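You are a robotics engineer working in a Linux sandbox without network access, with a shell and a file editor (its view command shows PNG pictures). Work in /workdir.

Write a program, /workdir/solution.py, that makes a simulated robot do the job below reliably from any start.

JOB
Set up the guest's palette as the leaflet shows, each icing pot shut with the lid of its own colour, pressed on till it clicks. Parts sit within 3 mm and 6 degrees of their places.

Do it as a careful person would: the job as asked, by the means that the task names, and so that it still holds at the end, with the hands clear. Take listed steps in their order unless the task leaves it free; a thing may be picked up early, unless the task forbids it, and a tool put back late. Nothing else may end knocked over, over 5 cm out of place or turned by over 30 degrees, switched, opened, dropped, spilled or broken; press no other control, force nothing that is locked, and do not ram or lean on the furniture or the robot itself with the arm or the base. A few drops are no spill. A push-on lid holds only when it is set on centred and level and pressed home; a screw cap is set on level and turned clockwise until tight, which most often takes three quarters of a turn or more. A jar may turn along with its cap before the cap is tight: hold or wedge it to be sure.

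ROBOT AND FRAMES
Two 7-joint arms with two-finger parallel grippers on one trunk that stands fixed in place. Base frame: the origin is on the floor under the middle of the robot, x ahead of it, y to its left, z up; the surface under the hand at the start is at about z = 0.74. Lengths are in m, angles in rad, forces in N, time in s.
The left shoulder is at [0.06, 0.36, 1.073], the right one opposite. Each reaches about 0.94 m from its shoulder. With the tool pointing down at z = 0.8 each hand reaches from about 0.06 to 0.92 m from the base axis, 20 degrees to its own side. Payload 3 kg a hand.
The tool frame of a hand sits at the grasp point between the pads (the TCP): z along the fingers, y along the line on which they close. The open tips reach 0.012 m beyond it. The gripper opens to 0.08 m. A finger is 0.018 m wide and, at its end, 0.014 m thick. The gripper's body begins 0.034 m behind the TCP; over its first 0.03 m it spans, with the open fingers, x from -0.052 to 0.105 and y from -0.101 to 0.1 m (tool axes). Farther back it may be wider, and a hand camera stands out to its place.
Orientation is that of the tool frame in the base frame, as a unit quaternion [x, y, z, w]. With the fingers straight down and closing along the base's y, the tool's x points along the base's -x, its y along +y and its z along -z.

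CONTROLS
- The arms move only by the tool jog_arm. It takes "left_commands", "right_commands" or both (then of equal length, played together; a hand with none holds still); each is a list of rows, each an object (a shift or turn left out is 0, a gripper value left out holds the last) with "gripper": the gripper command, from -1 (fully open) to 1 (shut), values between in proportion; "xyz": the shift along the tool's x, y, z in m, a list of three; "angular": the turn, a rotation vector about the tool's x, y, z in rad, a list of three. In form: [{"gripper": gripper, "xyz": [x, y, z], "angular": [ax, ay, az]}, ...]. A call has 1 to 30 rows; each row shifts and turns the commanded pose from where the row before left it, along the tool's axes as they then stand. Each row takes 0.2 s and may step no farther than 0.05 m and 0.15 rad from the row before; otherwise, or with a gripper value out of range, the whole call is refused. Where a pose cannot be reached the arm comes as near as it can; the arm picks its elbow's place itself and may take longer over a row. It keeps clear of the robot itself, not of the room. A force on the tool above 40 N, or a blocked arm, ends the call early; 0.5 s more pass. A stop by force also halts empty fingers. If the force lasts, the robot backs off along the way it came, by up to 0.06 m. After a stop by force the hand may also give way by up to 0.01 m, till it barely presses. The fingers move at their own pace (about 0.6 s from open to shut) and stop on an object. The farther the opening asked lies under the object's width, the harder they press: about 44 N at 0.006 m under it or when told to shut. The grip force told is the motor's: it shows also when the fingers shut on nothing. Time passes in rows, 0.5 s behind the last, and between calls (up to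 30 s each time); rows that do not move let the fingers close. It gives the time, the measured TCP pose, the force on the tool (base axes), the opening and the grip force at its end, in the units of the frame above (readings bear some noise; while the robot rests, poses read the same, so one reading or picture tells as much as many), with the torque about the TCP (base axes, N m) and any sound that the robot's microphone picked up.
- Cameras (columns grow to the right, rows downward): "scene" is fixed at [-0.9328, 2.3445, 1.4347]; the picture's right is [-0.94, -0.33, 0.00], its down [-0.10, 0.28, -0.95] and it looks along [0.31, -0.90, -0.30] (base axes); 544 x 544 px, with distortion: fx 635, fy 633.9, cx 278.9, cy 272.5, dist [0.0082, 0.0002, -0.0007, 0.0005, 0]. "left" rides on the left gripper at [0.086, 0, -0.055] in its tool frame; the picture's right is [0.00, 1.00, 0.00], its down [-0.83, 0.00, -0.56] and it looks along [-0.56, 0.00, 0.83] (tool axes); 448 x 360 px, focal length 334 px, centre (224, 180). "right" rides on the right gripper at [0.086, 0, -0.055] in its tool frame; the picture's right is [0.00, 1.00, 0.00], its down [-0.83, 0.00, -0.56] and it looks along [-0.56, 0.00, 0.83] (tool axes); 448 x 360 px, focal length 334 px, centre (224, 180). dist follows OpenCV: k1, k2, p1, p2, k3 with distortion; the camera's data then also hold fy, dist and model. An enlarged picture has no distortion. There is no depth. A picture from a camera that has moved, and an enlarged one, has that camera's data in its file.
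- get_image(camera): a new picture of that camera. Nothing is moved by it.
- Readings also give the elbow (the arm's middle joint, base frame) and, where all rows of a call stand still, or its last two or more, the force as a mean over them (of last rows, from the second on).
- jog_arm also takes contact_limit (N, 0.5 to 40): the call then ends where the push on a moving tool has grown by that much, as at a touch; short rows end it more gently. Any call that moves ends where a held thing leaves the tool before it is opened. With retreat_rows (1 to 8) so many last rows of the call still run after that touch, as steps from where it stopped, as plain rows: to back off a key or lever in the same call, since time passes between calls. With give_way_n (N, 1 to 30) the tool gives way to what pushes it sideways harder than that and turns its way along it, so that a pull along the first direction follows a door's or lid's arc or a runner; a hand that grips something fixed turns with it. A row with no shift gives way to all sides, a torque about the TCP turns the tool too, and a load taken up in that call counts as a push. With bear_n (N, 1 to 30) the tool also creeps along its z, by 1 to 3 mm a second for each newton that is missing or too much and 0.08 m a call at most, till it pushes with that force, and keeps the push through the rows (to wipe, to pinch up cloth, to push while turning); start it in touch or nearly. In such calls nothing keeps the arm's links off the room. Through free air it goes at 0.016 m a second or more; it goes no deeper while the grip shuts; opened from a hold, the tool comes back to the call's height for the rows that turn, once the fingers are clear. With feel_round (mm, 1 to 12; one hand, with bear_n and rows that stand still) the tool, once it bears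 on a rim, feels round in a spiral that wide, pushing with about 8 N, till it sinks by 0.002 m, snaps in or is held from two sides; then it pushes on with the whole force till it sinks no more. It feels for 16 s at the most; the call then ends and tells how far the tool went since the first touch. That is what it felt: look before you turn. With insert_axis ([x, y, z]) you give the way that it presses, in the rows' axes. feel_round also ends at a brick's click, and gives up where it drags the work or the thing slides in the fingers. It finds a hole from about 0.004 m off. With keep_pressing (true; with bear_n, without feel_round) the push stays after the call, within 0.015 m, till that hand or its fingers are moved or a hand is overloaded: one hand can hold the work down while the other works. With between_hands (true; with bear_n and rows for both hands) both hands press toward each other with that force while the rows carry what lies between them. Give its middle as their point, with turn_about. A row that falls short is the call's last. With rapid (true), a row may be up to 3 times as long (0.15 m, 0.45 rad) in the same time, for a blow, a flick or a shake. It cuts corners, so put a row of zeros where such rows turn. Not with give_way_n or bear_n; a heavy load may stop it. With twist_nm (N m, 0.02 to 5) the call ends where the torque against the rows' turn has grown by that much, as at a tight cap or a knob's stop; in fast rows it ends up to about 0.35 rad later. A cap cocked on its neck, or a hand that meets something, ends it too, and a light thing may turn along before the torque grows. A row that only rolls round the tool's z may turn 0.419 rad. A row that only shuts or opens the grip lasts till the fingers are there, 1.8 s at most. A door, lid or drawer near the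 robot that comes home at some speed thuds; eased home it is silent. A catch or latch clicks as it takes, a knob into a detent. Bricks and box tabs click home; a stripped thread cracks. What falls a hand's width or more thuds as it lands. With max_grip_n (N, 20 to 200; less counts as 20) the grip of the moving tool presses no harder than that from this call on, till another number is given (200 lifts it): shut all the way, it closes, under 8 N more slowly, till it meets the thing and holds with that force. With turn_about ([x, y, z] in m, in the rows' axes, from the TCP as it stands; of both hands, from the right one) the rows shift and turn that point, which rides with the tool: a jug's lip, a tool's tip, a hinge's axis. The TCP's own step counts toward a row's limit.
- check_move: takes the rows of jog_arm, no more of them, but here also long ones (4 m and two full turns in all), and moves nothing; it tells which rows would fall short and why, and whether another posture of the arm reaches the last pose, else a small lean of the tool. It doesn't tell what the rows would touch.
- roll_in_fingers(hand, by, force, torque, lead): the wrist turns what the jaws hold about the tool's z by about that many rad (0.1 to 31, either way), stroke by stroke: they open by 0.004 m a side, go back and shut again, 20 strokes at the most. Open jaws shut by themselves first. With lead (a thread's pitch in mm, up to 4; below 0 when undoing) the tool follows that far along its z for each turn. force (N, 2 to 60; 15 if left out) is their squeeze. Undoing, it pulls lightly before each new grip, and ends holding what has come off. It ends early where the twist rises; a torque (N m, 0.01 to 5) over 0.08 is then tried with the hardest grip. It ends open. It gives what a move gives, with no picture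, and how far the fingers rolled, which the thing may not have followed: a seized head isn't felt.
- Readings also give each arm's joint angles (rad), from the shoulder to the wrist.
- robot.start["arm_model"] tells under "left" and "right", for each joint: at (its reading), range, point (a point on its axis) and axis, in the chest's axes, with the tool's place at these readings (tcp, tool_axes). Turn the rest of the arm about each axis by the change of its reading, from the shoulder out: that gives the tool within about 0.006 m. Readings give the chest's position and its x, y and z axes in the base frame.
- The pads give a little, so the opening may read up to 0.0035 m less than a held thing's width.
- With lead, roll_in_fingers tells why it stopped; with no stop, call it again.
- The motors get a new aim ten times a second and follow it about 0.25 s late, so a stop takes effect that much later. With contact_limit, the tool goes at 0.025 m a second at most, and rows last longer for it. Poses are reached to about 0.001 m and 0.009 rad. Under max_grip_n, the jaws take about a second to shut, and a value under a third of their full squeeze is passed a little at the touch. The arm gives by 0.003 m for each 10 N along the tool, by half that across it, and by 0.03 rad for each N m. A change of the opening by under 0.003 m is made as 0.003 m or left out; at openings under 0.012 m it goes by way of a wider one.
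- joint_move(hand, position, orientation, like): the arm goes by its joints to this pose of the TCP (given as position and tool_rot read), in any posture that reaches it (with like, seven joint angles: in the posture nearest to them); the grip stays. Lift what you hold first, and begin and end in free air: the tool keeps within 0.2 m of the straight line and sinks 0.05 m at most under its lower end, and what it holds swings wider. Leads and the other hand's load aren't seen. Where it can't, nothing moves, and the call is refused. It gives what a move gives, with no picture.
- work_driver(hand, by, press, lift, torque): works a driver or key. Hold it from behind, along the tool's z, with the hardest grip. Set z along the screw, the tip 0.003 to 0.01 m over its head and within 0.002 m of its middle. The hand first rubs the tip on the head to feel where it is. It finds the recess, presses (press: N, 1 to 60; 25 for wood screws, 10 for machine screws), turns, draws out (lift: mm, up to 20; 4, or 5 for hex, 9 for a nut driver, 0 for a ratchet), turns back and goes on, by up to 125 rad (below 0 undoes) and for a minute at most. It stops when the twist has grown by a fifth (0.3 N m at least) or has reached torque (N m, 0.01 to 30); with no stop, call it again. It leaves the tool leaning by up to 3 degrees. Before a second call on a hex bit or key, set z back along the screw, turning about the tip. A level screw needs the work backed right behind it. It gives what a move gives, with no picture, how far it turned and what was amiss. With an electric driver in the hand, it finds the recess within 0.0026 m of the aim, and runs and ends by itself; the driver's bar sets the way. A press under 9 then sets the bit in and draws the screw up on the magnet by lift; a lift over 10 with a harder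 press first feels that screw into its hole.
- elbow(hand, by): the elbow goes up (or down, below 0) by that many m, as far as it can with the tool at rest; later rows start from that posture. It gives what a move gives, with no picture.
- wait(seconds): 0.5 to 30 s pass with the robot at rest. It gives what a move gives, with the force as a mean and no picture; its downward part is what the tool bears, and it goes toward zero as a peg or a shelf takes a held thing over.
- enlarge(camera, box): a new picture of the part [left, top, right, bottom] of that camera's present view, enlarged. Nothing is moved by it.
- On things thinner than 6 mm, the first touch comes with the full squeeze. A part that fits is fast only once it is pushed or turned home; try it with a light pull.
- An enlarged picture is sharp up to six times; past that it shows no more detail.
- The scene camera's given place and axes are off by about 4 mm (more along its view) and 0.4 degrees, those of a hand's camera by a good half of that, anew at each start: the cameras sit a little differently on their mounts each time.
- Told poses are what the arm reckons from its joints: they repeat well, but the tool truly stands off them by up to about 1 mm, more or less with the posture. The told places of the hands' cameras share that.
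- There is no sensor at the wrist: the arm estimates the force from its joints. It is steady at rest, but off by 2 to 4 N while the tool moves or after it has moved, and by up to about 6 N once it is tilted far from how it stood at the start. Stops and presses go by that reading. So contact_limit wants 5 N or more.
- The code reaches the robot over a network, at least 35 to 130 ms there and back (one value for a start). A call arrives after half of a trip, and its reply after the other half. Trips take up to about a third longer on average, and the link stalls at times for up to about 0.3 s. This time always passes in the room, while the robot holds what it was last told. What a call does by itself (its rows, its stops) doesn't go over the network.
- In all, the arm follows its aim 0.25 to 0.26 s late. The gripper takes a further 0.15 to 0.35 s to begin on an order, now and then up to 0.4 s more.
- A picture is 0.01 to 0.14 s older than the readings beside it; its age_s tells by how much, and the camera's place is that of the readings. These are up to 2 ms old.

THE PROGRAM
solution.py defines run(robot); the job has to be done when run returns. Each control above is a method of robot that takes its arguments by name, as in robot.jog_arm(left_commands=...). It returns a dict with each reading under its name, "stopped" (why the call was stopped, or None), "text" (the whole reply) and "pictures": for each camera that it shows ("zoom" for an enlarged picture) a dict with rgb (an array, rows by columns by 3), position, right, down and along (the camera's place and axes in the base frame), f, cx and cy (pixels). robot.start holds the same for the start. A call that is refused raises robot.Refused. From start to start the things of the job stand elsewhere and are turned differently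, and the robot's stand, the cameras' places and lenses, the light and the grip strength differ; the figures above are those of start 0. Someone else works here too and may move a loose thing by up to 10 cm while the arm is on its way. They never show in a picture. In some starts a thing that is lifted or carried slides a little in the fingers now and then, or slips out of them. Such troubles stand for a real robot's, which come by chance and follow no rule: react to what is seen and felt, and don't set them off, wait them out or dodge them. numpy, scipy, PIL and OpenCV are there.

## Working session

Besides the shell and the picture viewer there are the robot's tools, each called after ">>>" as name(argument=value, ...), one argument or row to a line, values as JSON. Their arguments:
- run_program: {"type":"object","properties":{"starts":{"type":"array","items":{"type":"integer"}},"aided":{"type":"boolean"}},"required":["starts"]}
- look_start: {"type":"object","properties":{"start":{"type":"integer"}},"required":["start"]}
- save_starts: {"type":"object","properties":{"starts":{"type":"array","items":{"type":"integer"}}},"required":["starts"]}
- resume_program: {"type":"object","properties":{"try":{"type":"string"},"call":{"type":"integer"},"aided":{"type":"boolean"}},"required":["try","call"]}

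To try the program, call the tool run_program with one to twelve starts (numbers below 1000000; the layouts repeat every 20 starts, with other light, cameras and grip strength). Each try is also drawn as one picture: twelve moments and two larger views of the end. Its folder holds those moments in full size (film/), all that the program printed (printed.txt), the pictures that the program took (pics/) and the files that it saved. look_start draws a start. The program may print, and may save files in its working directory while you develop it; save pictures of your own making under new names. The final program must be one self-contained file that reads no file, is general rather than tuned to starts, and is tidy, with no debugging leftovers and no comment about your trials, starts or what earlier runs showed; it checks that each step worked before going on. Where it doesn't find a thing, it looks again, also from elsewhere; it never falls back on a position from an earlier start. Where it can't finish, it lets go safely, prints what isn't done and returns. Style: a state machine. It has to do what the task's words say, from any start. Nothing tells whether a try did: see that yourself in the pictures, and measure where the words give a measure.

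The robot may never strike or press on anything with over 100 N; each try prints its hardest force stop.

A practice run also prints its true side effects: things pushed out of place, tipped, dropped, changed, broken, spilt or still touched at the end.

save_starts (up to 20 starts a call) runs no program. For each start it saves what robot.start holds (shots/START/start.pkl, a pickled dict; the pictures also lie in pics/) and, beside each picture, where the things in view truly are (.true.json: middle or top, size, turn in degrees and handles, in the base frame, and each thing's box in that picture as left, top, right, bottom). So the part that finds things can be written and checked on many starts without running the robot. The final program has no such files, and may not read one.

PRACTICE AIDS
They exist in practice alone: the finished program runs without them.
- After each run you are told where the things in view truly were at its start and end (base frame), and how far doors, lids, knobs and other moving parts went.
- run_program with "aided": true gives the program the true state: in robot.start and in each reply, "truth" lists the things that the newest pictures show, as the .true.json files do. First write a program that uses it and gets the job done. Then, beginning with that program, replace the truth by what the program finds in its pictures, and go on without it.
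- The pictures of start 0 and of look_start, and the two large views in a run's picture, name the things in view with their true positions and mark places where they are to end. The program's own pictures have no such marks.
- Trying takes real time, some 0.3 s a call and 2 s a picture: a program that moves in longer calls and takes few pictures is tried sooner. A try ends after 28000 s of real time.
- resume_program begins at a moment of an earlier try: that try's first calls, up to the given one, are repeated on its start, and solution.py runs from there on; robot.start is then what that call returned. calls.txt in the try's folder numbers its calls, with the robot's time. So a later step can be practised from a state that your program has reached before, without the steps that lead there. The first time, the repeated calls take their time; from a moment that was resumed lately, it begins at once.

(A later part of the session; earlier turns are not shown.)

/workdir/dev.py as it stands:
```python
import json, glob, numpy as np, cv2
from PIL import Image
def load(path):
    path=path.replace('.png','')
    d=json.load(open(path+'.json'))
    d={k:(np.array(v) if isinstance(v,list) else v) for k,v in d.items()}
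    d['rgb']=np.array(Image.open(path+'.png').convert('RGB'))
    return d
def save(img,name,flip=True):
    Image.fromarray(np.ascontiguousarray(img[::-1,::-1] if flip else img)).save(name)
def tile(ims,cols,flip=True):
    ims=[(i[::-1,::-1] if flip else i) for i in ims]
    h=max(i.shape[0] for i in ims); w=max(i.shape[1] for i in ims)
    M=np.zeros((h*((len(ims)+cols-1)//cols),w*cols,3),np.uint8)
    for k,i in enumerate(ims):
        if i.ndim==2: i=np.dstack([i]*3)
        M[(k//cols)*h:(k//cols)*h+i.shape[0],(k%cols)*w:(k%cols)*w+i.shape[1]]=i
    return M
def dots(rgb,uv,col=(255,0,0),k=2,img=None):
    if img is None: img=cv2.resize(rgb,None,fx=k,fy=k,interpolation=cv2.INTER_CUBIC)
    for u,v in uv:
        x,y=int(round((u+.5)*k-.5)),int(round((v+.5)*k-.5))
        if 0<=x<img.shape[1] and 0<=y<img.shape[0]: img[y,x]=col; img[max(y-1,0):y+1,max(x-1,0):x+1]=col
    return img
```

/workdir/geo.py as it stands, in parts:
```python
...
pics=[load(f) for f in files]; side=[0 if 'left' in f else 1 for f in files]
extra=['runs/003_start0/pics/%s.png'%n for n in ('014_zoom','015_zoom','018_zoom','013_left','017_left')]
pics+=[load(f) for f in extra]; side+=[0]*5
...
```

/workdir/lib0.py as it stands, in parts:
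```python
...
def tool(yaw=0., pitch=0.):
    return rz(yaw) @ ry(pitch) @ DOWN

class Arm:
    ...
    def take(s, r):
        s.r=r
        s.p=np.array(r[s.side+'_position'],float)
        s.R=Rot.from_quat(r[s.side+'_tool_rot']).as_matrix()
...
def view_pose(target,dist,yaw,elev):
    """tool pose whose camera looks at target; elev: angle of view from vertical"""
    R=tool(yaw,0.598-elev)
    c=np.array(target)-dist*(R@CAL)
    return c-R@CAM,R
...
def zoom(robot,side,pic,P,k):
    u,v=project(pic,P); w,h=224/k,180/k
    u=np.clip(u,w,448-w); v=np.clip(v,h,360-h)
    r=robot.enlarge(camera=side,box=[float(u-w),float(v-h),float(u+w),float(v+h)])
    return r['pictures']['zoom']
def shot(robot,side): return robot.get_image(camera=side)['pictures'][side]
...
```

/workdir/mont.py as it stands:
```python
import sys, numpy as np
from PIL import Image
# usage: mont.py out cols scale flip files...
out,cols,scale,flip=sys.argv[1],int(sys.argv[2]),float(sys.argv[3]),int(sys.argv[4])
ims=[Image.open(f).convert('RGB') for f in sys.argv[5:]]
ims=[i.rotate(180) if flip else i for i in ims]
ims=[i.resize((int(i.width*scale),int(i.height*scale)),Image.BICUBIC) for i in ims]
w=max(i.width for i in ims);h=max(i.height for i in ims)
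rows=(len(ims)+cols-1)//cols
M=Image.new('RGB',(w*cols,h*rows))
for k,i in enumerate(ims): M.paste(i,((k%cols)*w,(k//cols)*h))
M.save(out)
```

>>> run_program(
  starts=[10,11,12,13,14,15,16,17,18,19],
  aided=true,
)

```text
start 10: the program ran to its end; ended at 26 s after 29 calls; force stops 0; side effects: none; picture: runs/006_start10/film.png
truly, at the start (base frame, m): welled palette middle [0.47, 0.005, 0.757], turned -90.0 degrees; icing pot middle [0.494, 0.221, 0.757], turned 109.0 degrees; icing pot middle [0.297, 0.092, 0.757], turned 151.0 degrees; icing pot middle [0.334, 0.202, 0.757], turned -80.0 degrees; icing pot middle [0.423, 0.286, 0.757], turned 7.0 degrees; icing pot middle [0.735, 0.259, 0.757], turned 136.0 degrees; icing pot middle [0.399, 0.205, 0.757], turned -171.0 degrees; sprinkle shaker middle [0.578, 0.2, 0.77], turned 122.0 degrees; sprinkle shaker middle [0.673, 0.287, 0.77], turned -179.0 degrees; round brush middle [0.559, -0.204, 0.813], turned -92.0 degrees; flat brush middle [0.557, -0.256, 0.806], turned -92.0 degrees; pot lid middle [0.596, -0.331, 0.745], turned -137.0 degrees; pot lid middle [0.299, -0.113, 0.745], turned 46.0 degrees; pot lid middle [0.448, -0.27, 0.745], turned -12.0 degrees; brush block middle [0.558, -0.23, 0.756], turned -92.0 degrees; gable biscuit middle [0.571, -0.46, 0.807], turned -90.0 degrees
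truly, at the end (base frame, m): welled palette middle [0.47, 0.005, 0.757], turned -90.0 degrees; icing pot middle [0.494, 0.221, 0.757], turned 109.0 degrees; icing pot middle [0.297, 0.092, 0.757], turned 151.0 degrees; icing pot middle [0.334, 0.202, 0.757], turned -80.0 degrees; icing pot middle [0.423, 0.286, 0.757], turned 7.0 degrees; icing pot middle [0.735, 0.259, 0.757], turned 136.0 degrees; icing pot middle [0.399, 0.205, 0.757], turned -171.0 degrees; sprinkle shaker middle [0.578, 0.2, 0.77], turned 122.0 degrees; sprinkle shaker middle [0.673, 0.287, 0.77], turned -179.0 degrees; round brush middle [0.559, -0.204, 0.813], turned -92.0 degrees; flat brush middle [0.557, -0.256, 0.806], turned -92.0 degrees; pot lid middle [0.596, -0.331, 0.745], turned -137.0 degrees; pot lid middle [0.317, -0.299, 0.745], turned 136.0 degrees; pot lid middle [0.299, -0.113, 0.745], turned 46.0 degrees; pot lid middle [0.448, -0.27, 0.745], turned -12.0 degrees; roof biscuit middle [0.325, -0.461, 0.744], turned -88.0 degrees

start 11: the program ran to its end; ended at 27 s after 29 calls; force stops 0; side effects: none; picture: runs/006_start11/film.png
truly, at the start (base frame, m): welled palette middle [0.47, -0.095, 0.757], turned -90.0 degrees; icing pot middle [0.317, -0.008, 0.757], turned -85.0 degrees; icing pot middle [0.303, -0.071, 0.757], turned 131.0 degrees; icing pot middle [0.356, 0.111, 0.757], turned -160.0 degrees; icing pot middle [0.582, 0.168, 0.757], turned -127.0 degrees; icing pot middle [0.628, 0.047, 0.757], turned 86.0 degrees; icing pot middle [0.288, 0.082, 0.757], turned -113.0 degrees; sprinkle shaker middle [0.662, -0.122, 0.77], turned -42.0 degrees; sprinkle shaker middle [0.724, 0.095, 0.77], turned -142.0 degrees; round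 brush middle [0.64, -0.313, 0.813], turned -111.0 degrees; flat brush middle [0.621, -0.362, 0.806], turned -111.0 degrees; pot lid middle [0.292, -0.435, 0.745], turned -180.0 degrees; pot lid middle [0.503, -0.388, 0.745], turned -118.0 degrees; pot lid middle [0.382, -0.423, 0.745], turned 132.0 degrees; pot lid middle [0.454, -0.309, 0.745], turned -155.0 degrees; pot lid middle [0.354, -0.294, 0.745], turned 21.0 degrees
truly, at the end (base frame, m): welled palette middle [0.47, -0.095, 0.757], turned -90.0 degrees; icing pot middle [0.317, -0.008, 0.757], turned -85.0 degrees; icing pot middle [0.303, -0.071, 0.757], turned 131.0 degrees; icing pot middle [0.356, 0.111, 0.757], turned -160.0 degrees; icing pot middle [0.582, 0.168, 0.757], turned -127.0 degrees; icing pot middle [0.628, 0.047, 0.757], turned 86.0 degrees; icing pot middle [0.288, 0.082, 0.757], turned -113.0 degrees; sprinkle shaker middle [0.662, -0.122, 0.77], turned -42.0 degrees; sprinkle shaker middle [0.724, 0.095, 0.77], turned -142.0 degrees; round brush middle [0.64, -0.313, 0.813], turned -111.0 degrees; flat brush middle [0.621, -0.362, 0.806], turned -111.0 degrees; pot lid middle [0.292, -0.435, 0.745], turned -180.0 degrees; pot lid middle [0.503, -0.388, 0.745], turned -118.0 degrees; pot lid middle [0.382, -0.423, 0.745], turned 132.0 degrees; pot lid middle [0.454, -0.309, 0.745], turned -155.0 degrees; pot lid middle [0.354, -0.294, 0.745], turned 21.0 degrees

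start 12: the program ran to its end; ended at 24 s after 29 calls; force stops 0; side effects: none; picture: runs/006_start12/film.png
truly, at the start (base frame, m): welled palette middle [0.488, 0.008, 0.757], turned -87.0 degrees; icing pot middle [0.316, 0.224, 0.757], turned 5.0 degrees; icing pot middle [0.303, 0.023, 0.757], turned 114.0 degrees; icing pot middle [0.576, 0.212, 0.757], turned 72.0 degrees; icing pot middle [0.315, 0.12, 0.757], turned -72.0 degrees; icing pot middle [0.503, 0.237, 0.757], turned 32.0 degrees; icing pot middle [0.427, 0.271, 0.757], turned 148.0 degrees; sprinkle shaker middle [0.357, 0.299, 0.77], turned 75.0 degrees; sprinkle shaker middle [0.576, 0.28, 0.77], turned -10.0 degrees; round brush middle [0.567, -0.211, 0.813], turned -104.0 degrees; flat brush middle [0.554, -0.262, 0.806], turned -104.0 degrees; pot lid middle [0.354, -0.274, 0.745], turned 83.0 degrees; pot lid middle [0.353, -0.341, 0.745], turned -87.0 degrees; pot lid middle [0.428, -0.211, 0.745], turned 94.0 degrees; pot lid middle [0.439, -0.348, 0.745], turned -98.0 degrees; gable biscuit middle [0.571, -0.46, 0.807], turned -90.0 degrees
truly, at the end (base frame, m): welled palette middle [0.488, 0.008, 0.757], turned -87.0 degrees; icing pot middle [0.316, 0.224, 0.757], turned 5.0 degrees; icing pot middle [0.303, 0.023, 0.757], turned 114.0 degrees; icing pot middle [0.576, 0.212, 0.757], turned 72.0 degrees; icing pot middle [0.315, 0.12, 0.757], turned -72.0 degrees; icing pot middle [0.503, 0.237, 0.757], turned 32.0 degrees; icing pot middle [0.427, 0.271, 0.757], turned 148.0 degrees; sprinkle shaker middle [0.357, 0.299, 0.77], turned 75.0 degrees; sprinkle shaker middle [0.576, 0.28, 0.77], turned -10.0 degrees; round brush middle [0.567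, -0.211, 0.813], turned -104.0 degrees; flat brush middle [0.554, -0.262, 0.806], turned -104.0 degrees; pot lid middle [0.354, -0.274, 0.745], turned 83.0 degrees; pot lid middle [0.353, -0.341, 0.745], turned -87.0 degrees; pot lid middle [0.428, -0.211, 0.745], turned 94.0 degrees; pot lid middle [0.313, -0.134, 0.745], turned 7.0 degrees; pot lid middle [0.439, -0.348, 0.745], turned -98.0 degrees

start 13: the program ran to its end; ended at 25 s after 29 calls; force stops 0; side effects: none; picture: runs/006_start13/film.png
truly, at the start (base frame, m): welled palette middle [0.47, -0.095, 0.757], turned -90.0 degrees; icing pot middle [0.375, 0.132, 0.757], turned -82.0 degrees; icing pot middle [0.685, 0.179, 0.757], turned 42.0 degrees; icing pot middle [0.538, 0.102, 0.757], turned -84.0 degrees; icing pot middle [0.298, 0.094, 0.757], turned -62.0 degrees; icing pot middle [0.657, -0.084, 0.757], turned 89.0 degrees; icing pot middle [0.272, -0.115, 0.757], turned 143.0 degrees; sprinkle shaker middle [0.658, 0.062, 0.77], turned 109.0 degrees; sprinkle shaker middle [0.477, 0.135, 0.77], turned -128.0 degrees; round brush middle [0.616, -0.298, 0.813], turned -101.0 degrees; flat brush middle [0.607, -0.35, 0.806], turned -101.0 degrees; pot lid middle [0.31, -0.298, 0.745], turned -56.0 degrees; pot lid middle [0.31, -0.21, 0.745], turned -115.0 degrees; pot lid middle [0.3, -0.382, 0.745], turned -111.0 degrees; pot lid middle [0.504, -0.378, 0.745], turned 114.0 degrees; pot lid middle [0.386, -0.291, 0.745], turned 13.0 degrees
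truly, at the end (base frame, m): welled palette middle [0.47, -0.095, 0.757], turned -90.0 degrees; icing pot middle [0.375, 0.132, 0.757], turned -82.0 degrees; icing pot middle [0.685, 0.179, 0.757], turned 42.0 degrees; icing pot middle [0.538, 0.102, 0.757], turned -84.0 degrees; icing pot middle [0.298, 0.094, 0.757], turned -62.0 degrees; icing pot middle [0.657, -0.084, 0.757], turned 89.0 degrees; icing pot middle [0.272, -0.115, 0.757], turned 143.0 degrees; sprinkle shaker middle [0.658, 0.062, 0.77], turned 109.0 degrees; sprinkle shaker middle [0.477, 0.135, 0.77], turned -128.0 degrees; round brush middle [0.616, -0.298, 0.813], turned -101.0 degrees; flat brush middle [0.607, -0.35, 0.806], turned -101.0 degrees; pot lid middle [0.31, -0.298, 0.745], turned -56.0 degrees; pot lid middle [0.31, -0.21, 0.745], turned -115.0 degrees; pot lid middle [0.3, -0.382, 0.745], turned -111.0 degrees; pot lid middle [0.504, -0.378, 0.745], turned 114.0 degrees; pot lid middle [0.386, -0.291, 0.745], turned 13.0 degrees

start 14: the program ran to its end; ended at 24 s after 29 calls; force stops 0; side effects: none; picture: runs/006_start14/film.png
truly, at the start (base frame, m): welled palette middle [0.52, 0.005, 0.757], turned -90.0 degrees; icing pot middle [0.453, 0.276, 0.757], turned -127.0 degrees; icing pot middle [0.347, 0.159, 0.757], turned 174.0 degrees; icing pot middle [0.433, 0.208, 0.757], turned -179.0 degrees; icing pot middle [0.373, 0.27, 0.757], turned 1.0 degrees; icing pot middle [0.652, 0.286, 0.757], turned 171.0 degrees; icing pot middle [0.594, 0.196, 0.757], turned -81.0 degrees; sprinkle shaker middle [0.592, 0.27, 0.77], turned 166.0 degrees; sprinkle shaker middle [0.517, 0.269, 0.77], turned -96.0 degrees; round brush middle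 [0.611, -0.195, 0.813], turned -88.0 degrees; flat brush middle [0.612, -0.247, 0.806], turned -88.0 degrees; pot lid middle [0.371, -0.19, 0.745], turned -99.0 degrees; pot lid middle [0.427, -0.326, 0.745], turned 20.0 degrees; pot lid middle [0.356, -0.074, 0.745], turned -116.0 degrees; pot lid middle [0.719, -0.275, 0.745], turned -88.0 degrees; pot lid middle [0.341, 0.048, 0.745], turned -113.0 degrees
truly, at the end (base frame, m): welled palette middle [0.52, 0.005, 0.757], turned -90.0 degrees; icing pot middle [0.453, 0.276, 0.757], turned -127.0 degrees; icing pot middle [0.347, 0.159, 0.757], turned 174.0 degrees; icing pot middle [0.433, 0.208, 0.757], turned -179.0 degrees; icing pot middle [0.373, 0.27, 0.757], turned 1.0 degrees; icing pot middle [0.652, 0.286, 0.757], turned 171.0 degrees; icing pot middle [0.594, 0.196, 0.757], turned -81.0 degrees; sprinkle shaker middle [0.592, 0.27, 0.77], turned 166.0 degrees; sprinkle shaker middle [0.517, 0.269, 0.77], turned -96.0 degrees; round brush middle [0.611, -0.195, 0.813], turned -88.0 degrees; flat brush middle [0.612, -0.247, 0.806], turned -88.0 degrees; pot lid middle [0.371, -0.19, 0.745], turned -99.0 degrees; pot lid middle [0.427, -0.326, 0.745], turned 20.0 degrees; pot lid middle [0.356, -0.074, 0.745], turned -116.0 degrees; pot lid middle [0.719, -0.275, 0.745], turned -88.0 degrees; pot lid middle [0.341, 0.048, 0.745], turned -113.0 degrees

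start 15: the program ran to its end; ended at 26 s after 29 calls; force stops 0; side effects: none; picture: runs/006_start15/film.png
truly, at the start (base frame, m): welled palette middle [0.52, 0.005, 0.757], turned -90.0 degrees; icing pot middle [0.379, 0.199, 0.757], turned -70.0 degrees; icing pot middle [0.349, 0.089, 0.757], turned -97.0 degrees; icing pot middle [0.677, 0.121, 0.757], turned 147.0 degrees; icing pot middle [0.399, 0.285, 0.757], turned -104.0 degrees; icing pot middle [0.495, 0.244, 0.757], turned 157.0 degrees; icing pot middle [0.582, 0.275, 0.757], turned 79.0 degrees; sprinkle shaker middle [0.58, 0.215, 0.77], turned -9.0 degrees; sprinkle shaker middle [0.662, 0.204, 0.77], turned -166.0 degrees; round brush middle [0.637, -0.192, 0.813], turned -83.0 degrees; flat brush middle [0.643, -0.243, 0.806], turned -83.0 degrees; pot lid middle [0.414, -0.3, 0.745], turned 108.0 degrees; pot lid middle [0.509, -0.281, 0.745], turned -149.0 degrees; pot lid middle [0.73, -0.218, 0.745], turned -112.0 degrees; pot lid middle [0.365, -0.01, 0.745], turned 100.0 degrees; pot lid middle [0.4, -0.204, 0.745], turned 46.0 degrees
truly, at the end (base frame, m): welled palette middle [0.52, 0.005, 0.757], turned -90.0 degrees; icing pot middle [0.379, 0.199, 0.757], turned -70.0 degrees; icing pot middle [0.349, 0.089, 0.757], turned -97.0 degrees; icing pot middle [0.677, 0.121, 0.757], turned 147.0 degrees; icing pot middle [0.399, 0.285, 0.757], turned -104.0 degrees; icing pot middle [0.495, 0.244, 0.757], turned 157.0 degrees; icing pot middle [0.582, 0.275, 0.757], turned 79.0 degrees; sprinkle shaker middle [0.58, 0.215, 0.77], turned -9.0 degrees; sprinkle shaker middle [0.662, 0.204, 0.77], turned -166.0 degrees; round brush middle [0.637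, -0.192, 0.813], turned -83.0 degrees; flat brush middle [0.643, -0.243, 0.806], turned -83.0 degrees; pot lid middle [0.414, -0.3, 0.745], turned 108.0 degrees; pot lid middle [0.509, -0.281, 0.745], turned -149.0 degrees; pot lid middle [0.73, -0.218, 0.745], turned -112.0 degrees; pot lid middle [0.365, -0.01, 0.745], turned 100.0 degrees; roof biscuit middle [0.375, -0.461, 0.744], turned -88.0 degrees

start 16: the program ran to its end; ended at 28 s after 29 calls; force stops 0; side effects: none; picture: runs/006_start16/film.png
truly, at the start (base frame, m): welled palette middle [0.641, -0.007, 0.757], turned -91.0 degrees; icing pot middle [0.597, 0.287, 0.757], turned -155.0 degrees; icing pot middle [0.487, 0.23, 0.757], turned 29.0 degrees; icing pot middle [0.665, 0.218, 0.757], turned 27.0 degrees; icing pot middle [0.431, 0.071, 0.757], turned -142.0 degrees; icing pot middle [0.789, 0.217, 0.757], turned -53.0 degrees; icing pot middle [0.892, 0.206, 0.757], turned -133.0 degrees; sprinkle shaker middle [0.459, 0.169, 0.77], turned -77.0 degrees; sprinkle shaker middle [0.575, 0.202, 0.77], turned 65.0 degrees; round brush middle [0.71, -0.215, 0.813], turned -91.0 degrees; flat brush middle [0.708, -0.267, 0.806], turned -91.0 degrees; pot lid middle [0.467, -0.254, 0.745], turned -41.0 degrees; pot lid middle [0.586, -0.222, 0.745], turned -95.0 degrees; pot lid middle [0.708, -0.342, 0.745], turned -26.0 degrees; pot lid middle [0.628, -0.344, 0.745], turned 75.0 degrees; pot lid middle [0.476, -0.01, 0.745], turned -90.0 degrees
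truly, at the end (base frame, m): welled palette middle [0.641, -0.007, 0.757], turned -91.0 degrees; icing pot middle [0.597, 0.287, 0.757], turned -155.0 degrees; icing pot middle [0.487, 0.23, 0.757], turned 29.0 degrees; icing pot middle [0.665, 0.218, 0.757], turned 27.0 degrees; icing pot middle [0.431, 0.071, 0.757], turned -142.0 degrees; icing pot middle [0.789, 0.217, 0.757], turned -53.0 degrees; icing pot middle [0.892, 0.206, 0.757], turned -133.0 degrees; sprinkle shaker middle [0.459, 0.169, 0.77], turned -77.0 degrees; sprinkle shaker middle [0.575, 0.202, 0.77], turned 65.0 degrees; round brush middle [0.71, -0.215, 0.813], turned -91.0 degrees; flat brush middle [0.708, -0.267, 0.806], turned -91.0 degrees; pot lid middle [0.467, -0.254, 0.745], turned -41.0 degrees; pot lid middle [0.586, -0.222, 0.745], turned -95.0 degrees; pot lid middle [0.708, -0.342, 0.745], turned -26.0 degrees; pot lid middle [0.628, -0.344, 0.745], turned 75.0 degrees; pot lid middle [0.476, -0.01, 0.745], turned -90.0 degrees

start 17: the program ran to its end; ended at 25 s after 29 calls; force stops 0; side effects: none; picture: runs/006_start17/film.png
truly, at the start (base frame, m): welled palette middle [0.52, 0.055, 0.757], turned -90.0 degrees; icing pot middle [0.354, 0.164, 0.757], turned -139.0 degrees; icing pot middle [0.672, 0.082, 0.757], turned 7.0 degrees; icing pot middle [0.514, 0.257, 0.757], turned 77.0 degrees; icing pot middle [0.437, 0.269, 0.757], turned 94.0 degrees; icing pot middle [0.345, 0.076, 0.757], turned -23.0 degrees; icing pot middle [0.447, 0.342, 0.757], turned 94.0 degrees; sprinkle shaker middle [0.623, 0.318, 0.77], turned -63.0 degrees; sprinkle shaker middle [0.717, 0.318, 0.77], turned -89.0 degrees; round brush middle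 [0.63, -0.138, 0.813], turned -90.0 degrees; flat brush middle [0.63, -0.19, 0.806], turned -90.0 degrees; pot lid middle [0.539, -0.166, 0.745], turned 21.0 degrees; pot lid middle [0.671, -0.296, 0.745], turned -66.0 degrees; pot lid middle [0.574, -0.277, 0.745], turned -130.0 degrees; pot lid middle [0.382, -0.158, 0.745], turned 56.0 degrees; pot lid middle [0.385, -0.29, 0.745], turned -179.0 degrees
truly, at the end (base frame, m): welled palette middle [0.52, 0.055, 0.757], turned -90.0 degrees; icing pot middle [0.354, 0.164, 0.757], turned -139.0 degrees; icing pot middle [0.672, 0.082, 0.757], turned 7.0 degrees; icing pot middle [0.514, 0.257, 0.757], turned 77.0 degrees; icing pot middle [0.437, 0.269, 0.757], turned 94.0 degrees; icing pot middle [0.345, 0.076, 0.757], turned -23.0 degrees; icing pot middle [0.447, 0.342, 0.757], turned 94.0 degrees; sprinkle shaker middle [0.623, 0.318, 0.77], turned -63.0 degrees; sprinkle shaker middle [0.717, 0.318, 0.77], turned -89.0 degrees; round brush middle [0.63, -0.138, 0.813], turned -90.0 degrees; flat brush middle [0.63, -0.19, 0.806], turned -90.0 degrees; pot lid middle [0.539, -0.166, 0.745], turned 21.0 degrees; pot lid middle [0.671, -0.296, 0.745], turned -66.0 degrees; pot lid middle [0.574, -0.277, 0.745], turned -130.0 degrees; pot lid middle [0.382, -0.158, 0.745], turned 56.0 degrees; pot lid middle [0.385, -0.29, 0.745], turned -179.0 degrees

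start 18: the program ran to its end; ended at 25 s after 29 calls; force stops 0; side effects: none; picture: runs/006_start18/film.png
truly, at the start (base frame, m): welled palette middle [0.47, -0.094, 0.757], turned -90.0 degrees; icing pot middle [0.273, 0.144, 0.757], turned -118.0 degrees; icing pot middle [0.412, 0.106, 0.757], turned 78.0 degrees; icing pot middle [0.444, 0.19, 0.757], turned -65.0 degrees; icing pot middle [0.313, -0.009, 0.757], turned -89.0 degrees; icing pot middle [0.628, -0.113, 0.757], turned 153.0 degrees; icing pot middle [0.575, 0.112, 0.757], turned 153.0 degrees; sprinkle shaker middle [0.577, 0.218, 0.77], turned 118.0 degrees; sprinkle shaker middle [0.652, 0.157, 0.77], turned -172.0 degrees; round brush middle [0.575, -0.322, 0.813], turned -109.0 degrees; flat brush middle [0.558, -0.372, 0.806], turned -109.0 degrees; pot lid middle [0.327, -0.43, 0.745], turned 44.0 degrees; pot lid middle [0.446, -0.32, 0.745], turned 97.0 degrees; pot lid middle [0.306, -0.093, 0.745], turned 177.0 degrees; pot lid middle [0.415, -0.42, 0.745], turned 9.0 degrees; pot lid middle [0.359, -0.305, 0.745], turned 68.0 degrees
truly, at the end (base frame, m): welled palette middle [0.47, -0.094, 0.757], turned -90.0 degrees; icing pot middle [0.273, 0.144, 0.757], turned -118.0 degrees; icing pot middle [0.412, 0.106, 0.757], turned 78.0 degrees; icing pot middle [0.444, 0.19, 0.757], turned -65.0 degrees; icing pot middle [0.313, -0.009, 0.757], turned -89.0 degrees; icing pot middle [0.628, -0.113, 0.757], turned 153.0 degrees; icing pot middle [0.575, 0.112, 0.757], turned 153.0 degrees; sprinkle shaker middle [0.577, 0.218, 0.77], turned 118.0 degrees; sprinkle shaker middle [0.652, 0.157, 0.77], turned -172.0 degrees; round brush middle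 [0.575, -0.322, 0.813], turned -109.0 degrees; flat brush middle [0.558, -0.372, 0.806], turned -109.0 degrees; pot lid middle [0.327, -0.43, 0.745], turned 44.0 degrees; pot lid middle [0.446, -0.32, 0.745], turned 97.0 degrees; pot lid middle [0.306, -0.093, 0.745], turned 177.0 degrees; pot lid middle [0.415, -0.42, 0.745], turned 9.0 degrees; pot lid middle [0.359, -0.305, 0.745], turned 68.0 degrees

start 19: the program ran to its end; ended at 26 s after 29 calls; force stops 0; side effects: none; picture: runs/006_start19/film.png
truly, at the start (base frame, m): welled palette middle [0.62, 0.055, 0.757], turned -90.0 degrees; icing pot middle [0.603, 0.332, 0.757], turned 110.0 degrees; icing pot middle [0.446, 0.066, 0.757], turned 26.0 degrees; icing pot middle [0.769, 0.284, 0.757], turned 144.0 degrees; icing pot middle [0.439, 0.368, 0.757], turned -167.0 degrees; icing pot middle [0.788, 0.099, 0.757], turned -122.0 degrees; icing pot middle [0.453, 0.173, 0.757], turned 49.0 degrees; sprinkle shaker middle [0.465, 0.251, 0.77], turned -60.0 degrees; sprinkle shaker middle [0.687, 0.285, 0.77], turned -152.0 degrees; round brush middle [0.723, -0.2, 0.813], turned -84.0 degrees; flat brush middle [0.729, -0.252, 0.806], turned -84.0 degrees; pot lid middle [0.452, -0.296, 0.745], turned -3.0 degrees; pot lid middle [0.848, -0.23, 0.745], turned 116.0 degrees; pot lid middle [0.484, -0.155, 0.745], turned 124.0 degrees; pot lid middle [0.547, -0.257, 0.745], turned 113.0 degrees; pot lid middle [0.568, -0.173, 0.745], turned 40.0 degrees
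truly, at the end (base frame, m): welled palette middle [0.62, 0.055, 0.757], turned -90.0 degrees; icing pot middle [0.603, 0.332, 0.757], turned 110.0 degrees; icing pot middle [0.446, 0.066, 0.757], turned 26.0 degrees; icing pot middle [0.769, 0.284, 0.757], turned 144.0 degrees; icing pot middle [0.439, 0.368, 0.757], turned -167.0 degrees; icing pot middle [0.788, 0.099, 0.757], turned -122.0 degrees; icing pot middle [0.453, 0.173, 0.757], turned 49.0 degrees; sprinkle shaker middle [0.465, 0.251, 0.77], turned -60.0 degrees; sprinkle shaker middle [0.687, 0.285, 0.77], turned -152.0 degrees; round brush middle [0.723, -0.2, 0.813], turned -84.0 degrees; flat brush middle [0.729, -0.252, 0.806], turned -84.0 degrees; pot lid middle [0.452, -0.296, 0.745], turned -3.0 degrees; pot lid middle [0.848, -0.23, 0.745], turned 116.0 degrees; pot lid middle [0.547, -0.257, 0.745], turned 113.0 degrees; pot lid middle [0.568, -0.173, 0.745], turned 40.0 degrees; pot lid middle [0.449, -0.068, 0.745], turned -159.0 degrees
```

```bash
cd /workdir; mkdir -p sv; for s in $(seq 0 19); do d=$(ls -d runs/00[56]_start$s); ln -sfn ../$d/pics sv/$s; done; ls sv/0/*.png | xargs -n1 basename | tr '\n' ' '; L=""; for s in 2 7 9 16; do F=($(ls sv/$s/*.png | tail -n +4)); L="$L ${F[0]} ${F[3]} ${F[6]} ${F[9]}"; done; python3 mont.py v/a.png 4 1 1 $L
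```

```text
000_left.png 000_right.png 000_scene.png 006_left.png 008_left.png 010_left.png 012_left.png 014_left.png 017_left.png 021_right.png 023_right.png 025_right.png 027_right.png 030_right.png 032_right.png 
```

View /workdir/v/a.png

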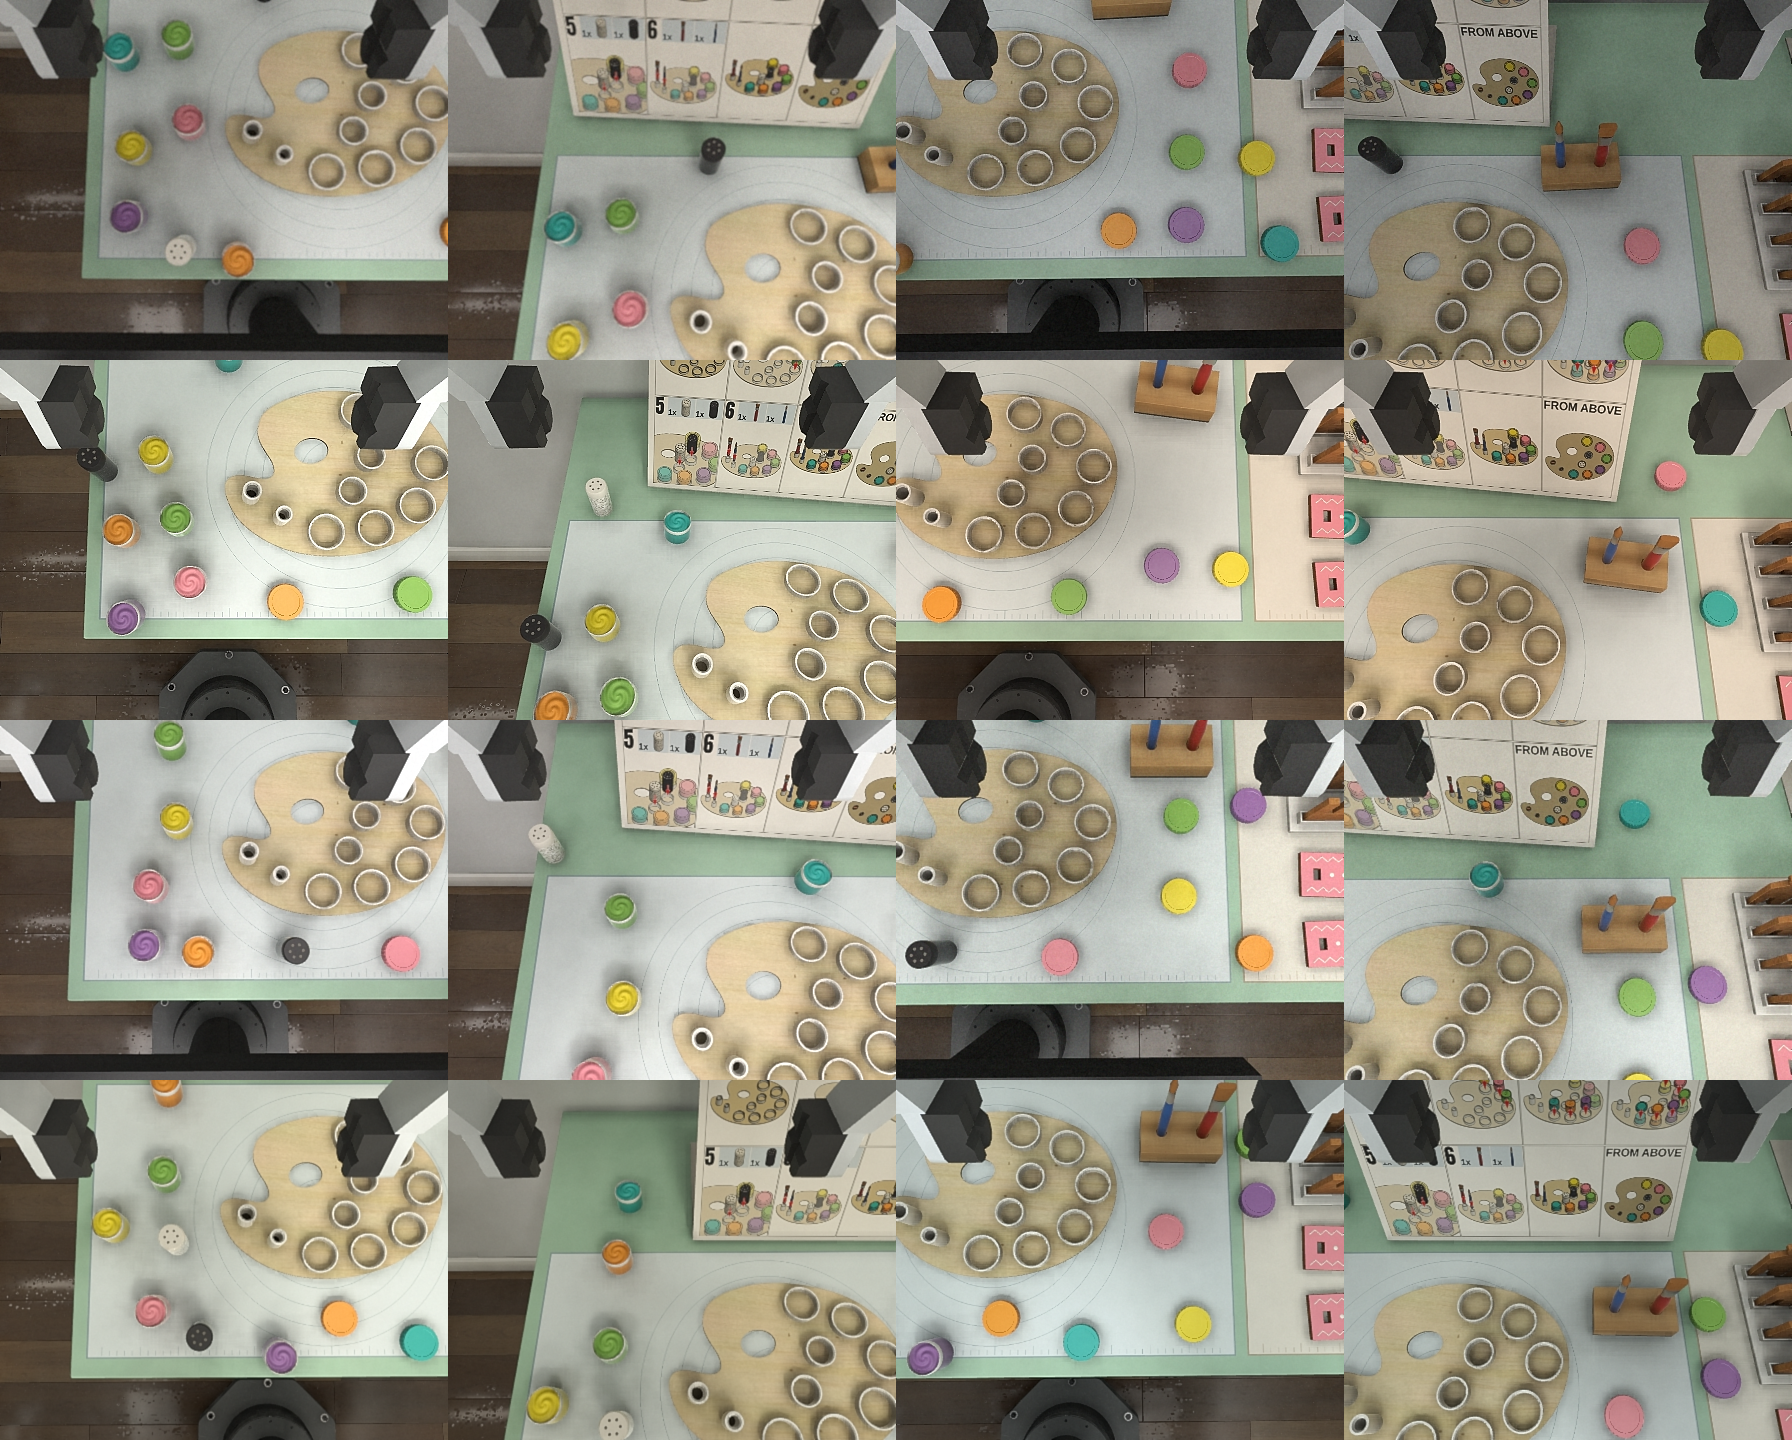

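```bash
cd /workdir; python3 - <<'EOF'
from dev import *
ims=[]
for s in range(20):
    f=sorted(glob.glob(f'sv/{s}/*.png'))[3:][9]
    ims.append(cv2.resize(load(f)['rgb'][170:360,100:400],None,fx=1.25,fy=1.25))
save(tile(ims,5),'v/a.png',False)
EOF
python3 - <<'EOF'
import sys; sys.path.insert(0,'/workdir')
import os; os.chdir('/workdir')
from dev import *
from scipy.spatial.transform import Rotation as Rot
x=np.load('geo.npy')
def side_view(f,P,arm,zr,half,k):
    p=load('runs/003_start0/pics/'+f); m=x[33+6*arm:39+6*arm]
    R=np.array([p['right'],p['down'],p['along']]); c=p['position']+R.T@m[:3]; R=Rot.from_rotvec(m[3:]).as_matrix()@R
    d=np.array(P)-c[:2]; d/=np.linalg.norm(d); e=np.array([d[1],-d[0]])
    zs=np.arange(zr[1],zr[0],-1/k)/1000; ws=np.arange(-half,half,1/k)/1000
    W,Z=np.meshgrid(ws,zs); X=np.dstack([P[0]+e[0]*W,P[1]+e[1]*W,.74+Z])
    q=(X-c)@R.T; uv=(q[...,:2]/q[...,2:]*p['f']+[p['cx']-.5,p['cy']-.5]).astype(np.float32)
    im=cv2.remap(p['rgb'],uv[...,0],uv[...,1],cv2.INTER_CUBIC)
    for z in range(0,zr[1],5):
        y=int((zr[1]-z)*k); im[y,:14]=(255,0,0); im[y,::6]=(255,255,0); cv2.putText(im,str(z),(16,y+4),0,.4,(255,0,0))
    for w in range(-half+5,half,5): im[::6,int((w+half)*k)]=(255,255,0)
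    return im
ims=[side_view('023_zoom',(.615,-.291),1,(20,150),20,7),side_view('023_zoom',(.634,-.339),1,(20,150),20,7),side_view('010_zoom',(.613,.162),0,(-15,75),20,10),side_view('009_zoom',(.595,.231),0,(-20,55),25,10)]
save(tile(ims,4,False),'v/b.png',False)
EOF
```

```text
Traceback (most recent call last):
  File "<stdin>", line 18, in <module>
  File "<stdin>", line 15, in side_view
IndexError: index 1050 is out of bounds for axis 0 with size 910
```

View /workdir/v/a.png

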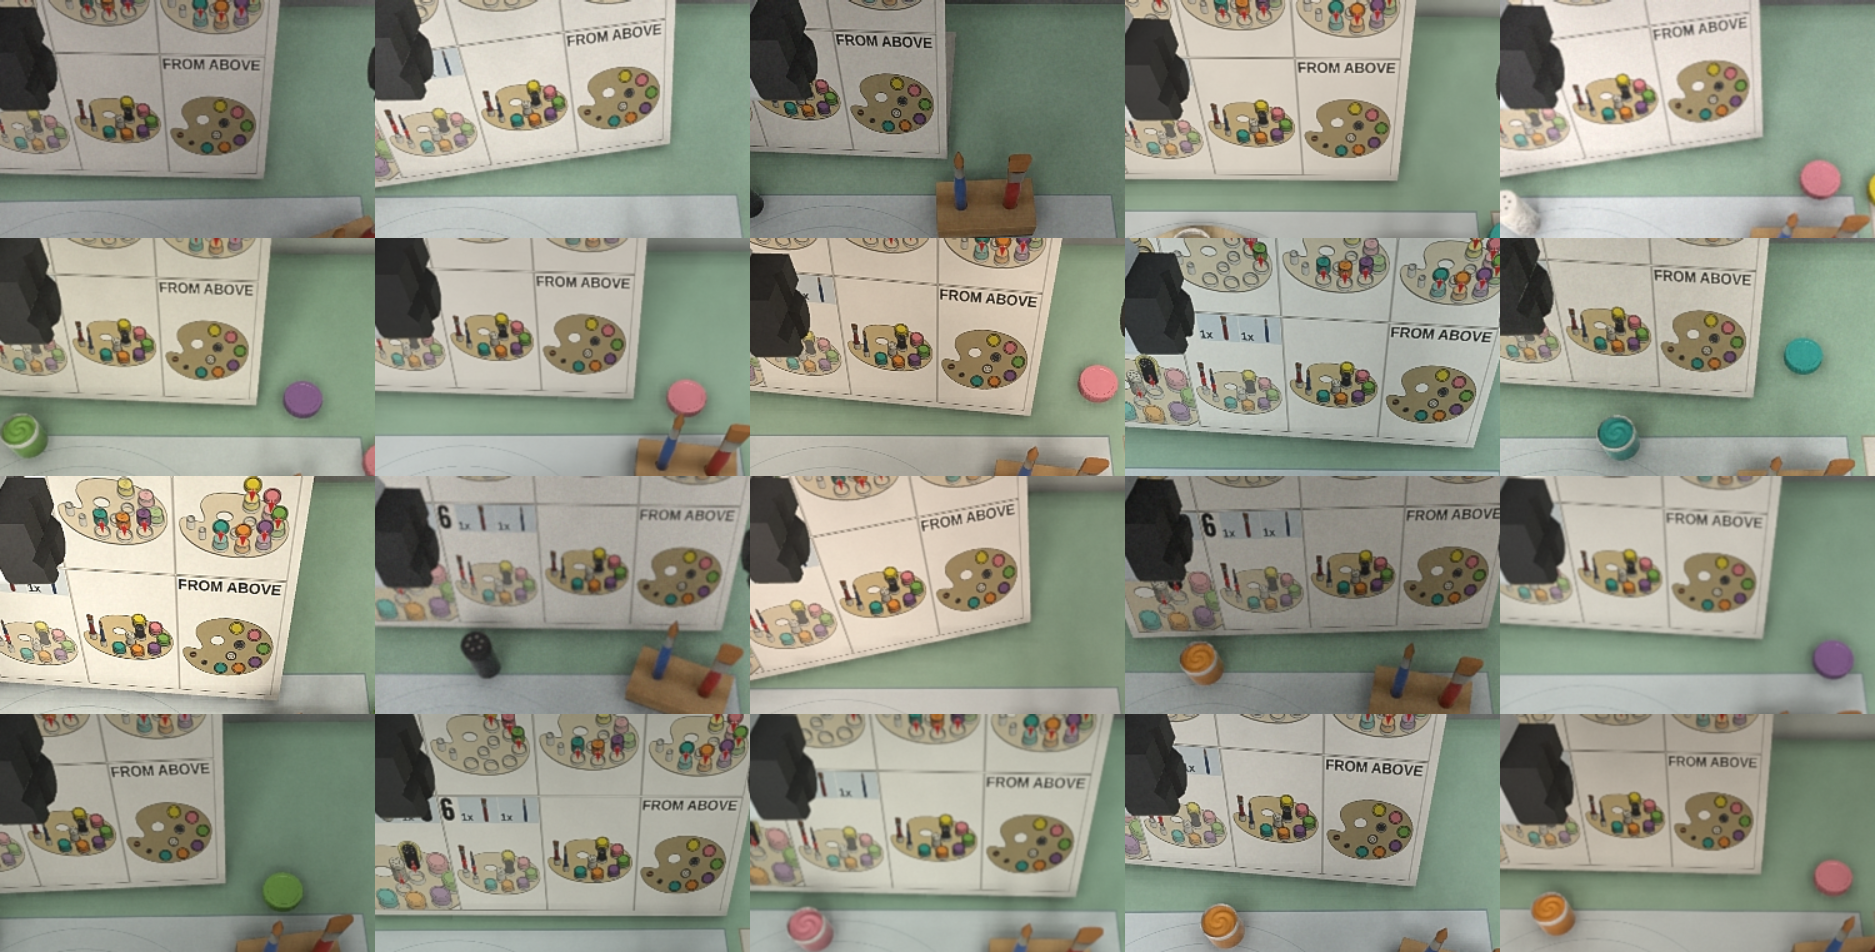

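View /workdir/v/b.png

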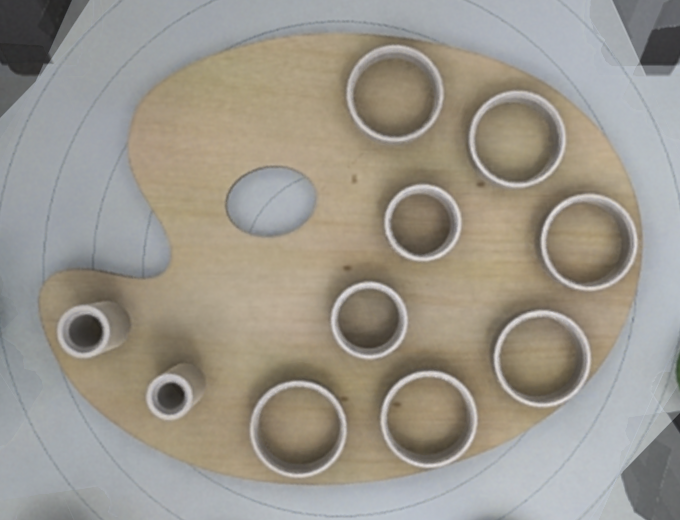

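```bash
cd /workdir; cat lib0.py > solution.py; cat >> solution.py <<'EOF'
LOG=open('log.txt','w')
def print(*a): LOG.write(' '.join(map(str,a))+'\n'); LOG.flush()
class A2(Arm):
    def go(s,p,R=None,step=0.045,grip=None,tag='',**kw):
        R=s.R if R is None else R
        rows=s.rows(p,R,step,grip=grip)
        for i in range(0,len(rows),30):
            r=s.robot.jog_arm(**{s.side+'_commands':rows[i:i+30]},**kw)
        s.p=np.array(p,float); s.R=R; s.r=r
        if r['stopped']: s.take(r)
        s.rep(tag,p); return r
    def rep(s,tag,p):
        r=s.r; S=s.side
        known=('clock','left_','right_','chest','left joints','right joints')
        if tag: print(tag,np.round(p,4),'err',np.round((np.array(r[S+'_position'])-p)*1000,1),'F',r[S+'_contact_force'],'w',r[S+'_gripper_width'],r[S+'_finger_force'],r['stopped'],[l for l in r['text'].split('\n') if not l.startswith(known)],[k for k in r if not k.startswith(known+('stopped','text','truth','pictures'))])
    def grip(s,w,**kw):
        s.r=s.robot.jog_arm(**{s.side+'_commands':[{'gripper':1-2*w/0.08}]},**kw); s.rep('grip',s.p)
W={'teal':(-20.35,-82.25),'white':(13.96,-29.31),'flat':(-116.66,-32.77),'round':(-77.61,-62.41)}
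W={k:np.array([.52+v/1000,-.045-u/1000]) for k,(u,v) in W.items()}
def run(robot):
    L=A2(robot,'left'); R=A2(robot,'right')
    R.go([0.32,-0.5,1.1],tool())
    def pick(A,xy,z,yaw,w,force,up):
        A.go([*xy,0.93],tool(yaw),grip=1-2*w/.08); A.go([*xy,z+0.05]); shot(robot,A.side); A.go([*xy,z],step=0.02,tag='at')
        A.grip(0,max_grip_n=force); shot(robot,A.side); A.go([*xy,up],step=0.02,tag='lift'); shot(robot,A.side)
    def place(A,xy,z,yaw,depth,up):
        A.go([*xy,up],tool(yaw),tag='carry'); A.go([*xy,z+0.04],step=0.02); shot(robot,A.side); A.go([*xy,z+depth+0.004],step=0.02,tag='over'); shot(robot,A.side)
        for d in np.arange(depth+0.002,-0.0021,-0.002 if depth<0.02 else -0.004):
            A.go([*xy,z+d],tag='down %.0f'%(d*1000))
        shot(robot,A.side)
    pick(L,(0.489,0.148),0.767,0,0.06,20,0.83); place(L,W['teal'],0.771,np.pi/2,0.011,0.83); L.grip(0.055); shot(robot,'left'); L.go([*W['teal'],0.85]); shot(robot,'left')
    pick(L,(0.684,0.153),0.792,0,0.05,20,0.88); place(L,W['white'],0.796,0.5,0.014,0.88); L.grip(0.05); L.go([*W['white'],0.87]); shot(robot,'left')
    L.go([0.4,0.3,1.0],tool())
    pick(R,(0.353,0.015),0.754,0,0.065,40,0.83)
    xy=W['teal']; R.go([*xy,0.83],tool(0.2),tag='carry'); shot(robot,'right'); R.go([*xy,0.796],tag='over'); shot(robot,'right')
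    for z in np.arange(0.794,0.7755,-0.001): R.go([*xy,z],tag='lid')
    shot(robot,'right'); R.grip(0.06); shot(robot,'right'); R.go([*xy,0.85]); shot(robot,'right')
    for name,xy,z,yaw,yaw2 in (('flat',(0.634,-0.339),0.842,np.radians(-69),np.radians(-90)),('round',(0.615,-0.291),0.854,np.radians(-69),0.9)):
        pick(R,xy,z,yaw,0.03,30,0.93)
        R.go([0.55,-0.1,0.96],tool(0)); shot(robot,'right')
        L.go(*view_pose([0.55,-0.1,0.91],0.25,-np.pi/2,1.45)); p=shot(robot,'left'); zoom(robot,'left',p,[0.55,-0.1,0.91],1.7); zoom(robot,'left',p,[0.55,-0.1,0.875],4)
        L.go([0.4,0.35,1.0],tool())
        place(R,W[name],z,yaw2,0.030,0.95); R.grip(0.03); R.go([*W[name],0.95]); shot(robot,'right')
    R.go([0.4,-0.3,1.05],tool()); 
    L.go(*view_pose([0.46,0.02,0.79],0.3,0,0.9)); p=shot(robot,'left'); zoom(robot,'left',p,[*W['teal'],0.765],4)
EOF
```

```text
(no output)
```

>>> run_program(
  starts=[0],
  aided=true,
)

```text
start 0: the program ran to its end; ended at 151 s after 161 calls; force stops 2, the hardest at 47 N; side effects: none; picture: runs/007_start0/film.png
truly, at the start (base frame, m): welled palette middle [0.52, -0.045, 0.757], turned -90.0 degrees; icing pot middle [0.436, 0.236, 0.757], turned -123.0 degrees; icing pot middle [0.355, 0.088, 0.757], turned 142.0 degrees; icing pot middle [0.595, 0.231, 0.757], turned 158.0 degrees; icing pot middle [0.345, 0.249, 0.757], turned -151.0 degrees; icing pot middle [0.738, 0.235, 0.757], turned -167.0 degrees; icing pot middle [0.489, 0.148, 0.757], turned -167.0 degrees; sprinkle shaker middle [0.613, 0.162, 0.77], turned -140.0 degrees; sprinkle shaker middle [0.684, 0.153, 0.77], turned 131.0 degrees; round brush middle [0.615, -0.291, 0.813], turned -69.0 degrees; flat brush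 middle [0.634, -0.339, 0.806], turned -69.0 degrees; pot lid middle [0.353, 0.015, 0.745], turned 175.0 degrees; pot lid middle [0.52, -0.319, 0.745], turned -86.0 degrees; pot lid middle [0.463, -0.237, 0.745], turned 91.0 degrees; pot lid middle [0.397, -0.253, 0.745], turned -8.0 degrees; pot lid middle [0.341, -0.387, 0.745], turned -65.0 degrees
truly, at the end (base frame, m): welled palette middle [0.52, -0.046, 0.757], turned -90.0 degrees; icing pot middle [0.436, 0.236, 0.757], turned -123.0 degrees; icing pot middle [0.355, 0.091, 0.757], turned 143.0 degrees; icing pot middle [0.595, 0.231, 0.757], turned 158.0 degrees; icing pot middle [0.345, 0.249, 0.757], turned -151.0 degrees; icing pot middle [0.738, 0.235, 0.757], turned -167.0 degrees; icing pot middle [0.438, -0.026, 0.76], turned -77.0 degrees; sprinkle shaker middle [0.613, 0.162, 0.77], turned -140.0 degrees; sprinkle shaker middle [0.491, -0.06, 0.773], turned 160.0 degrees; round brush middle [0.471, 0.062, 0.826], turned 55.0 degrees; flat brush middle [0.486, 0.071, 0.806], turned -90.0 degrees; pot lid middle [0.438, -0.026, 0.775], turned -173.0 degrees; pot lid middle [0.52, -0.319, 0.745], turned -86.0 degrees; pot lid middle [0.463, -0.237, 0.745], turned 91.0 degrees; pot lid middle [0.397, -0.253, 0.745], turned -8.0 degrees; pot lid middle [0.341, -0.387, 0.745], turned -65.0 degrees
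```

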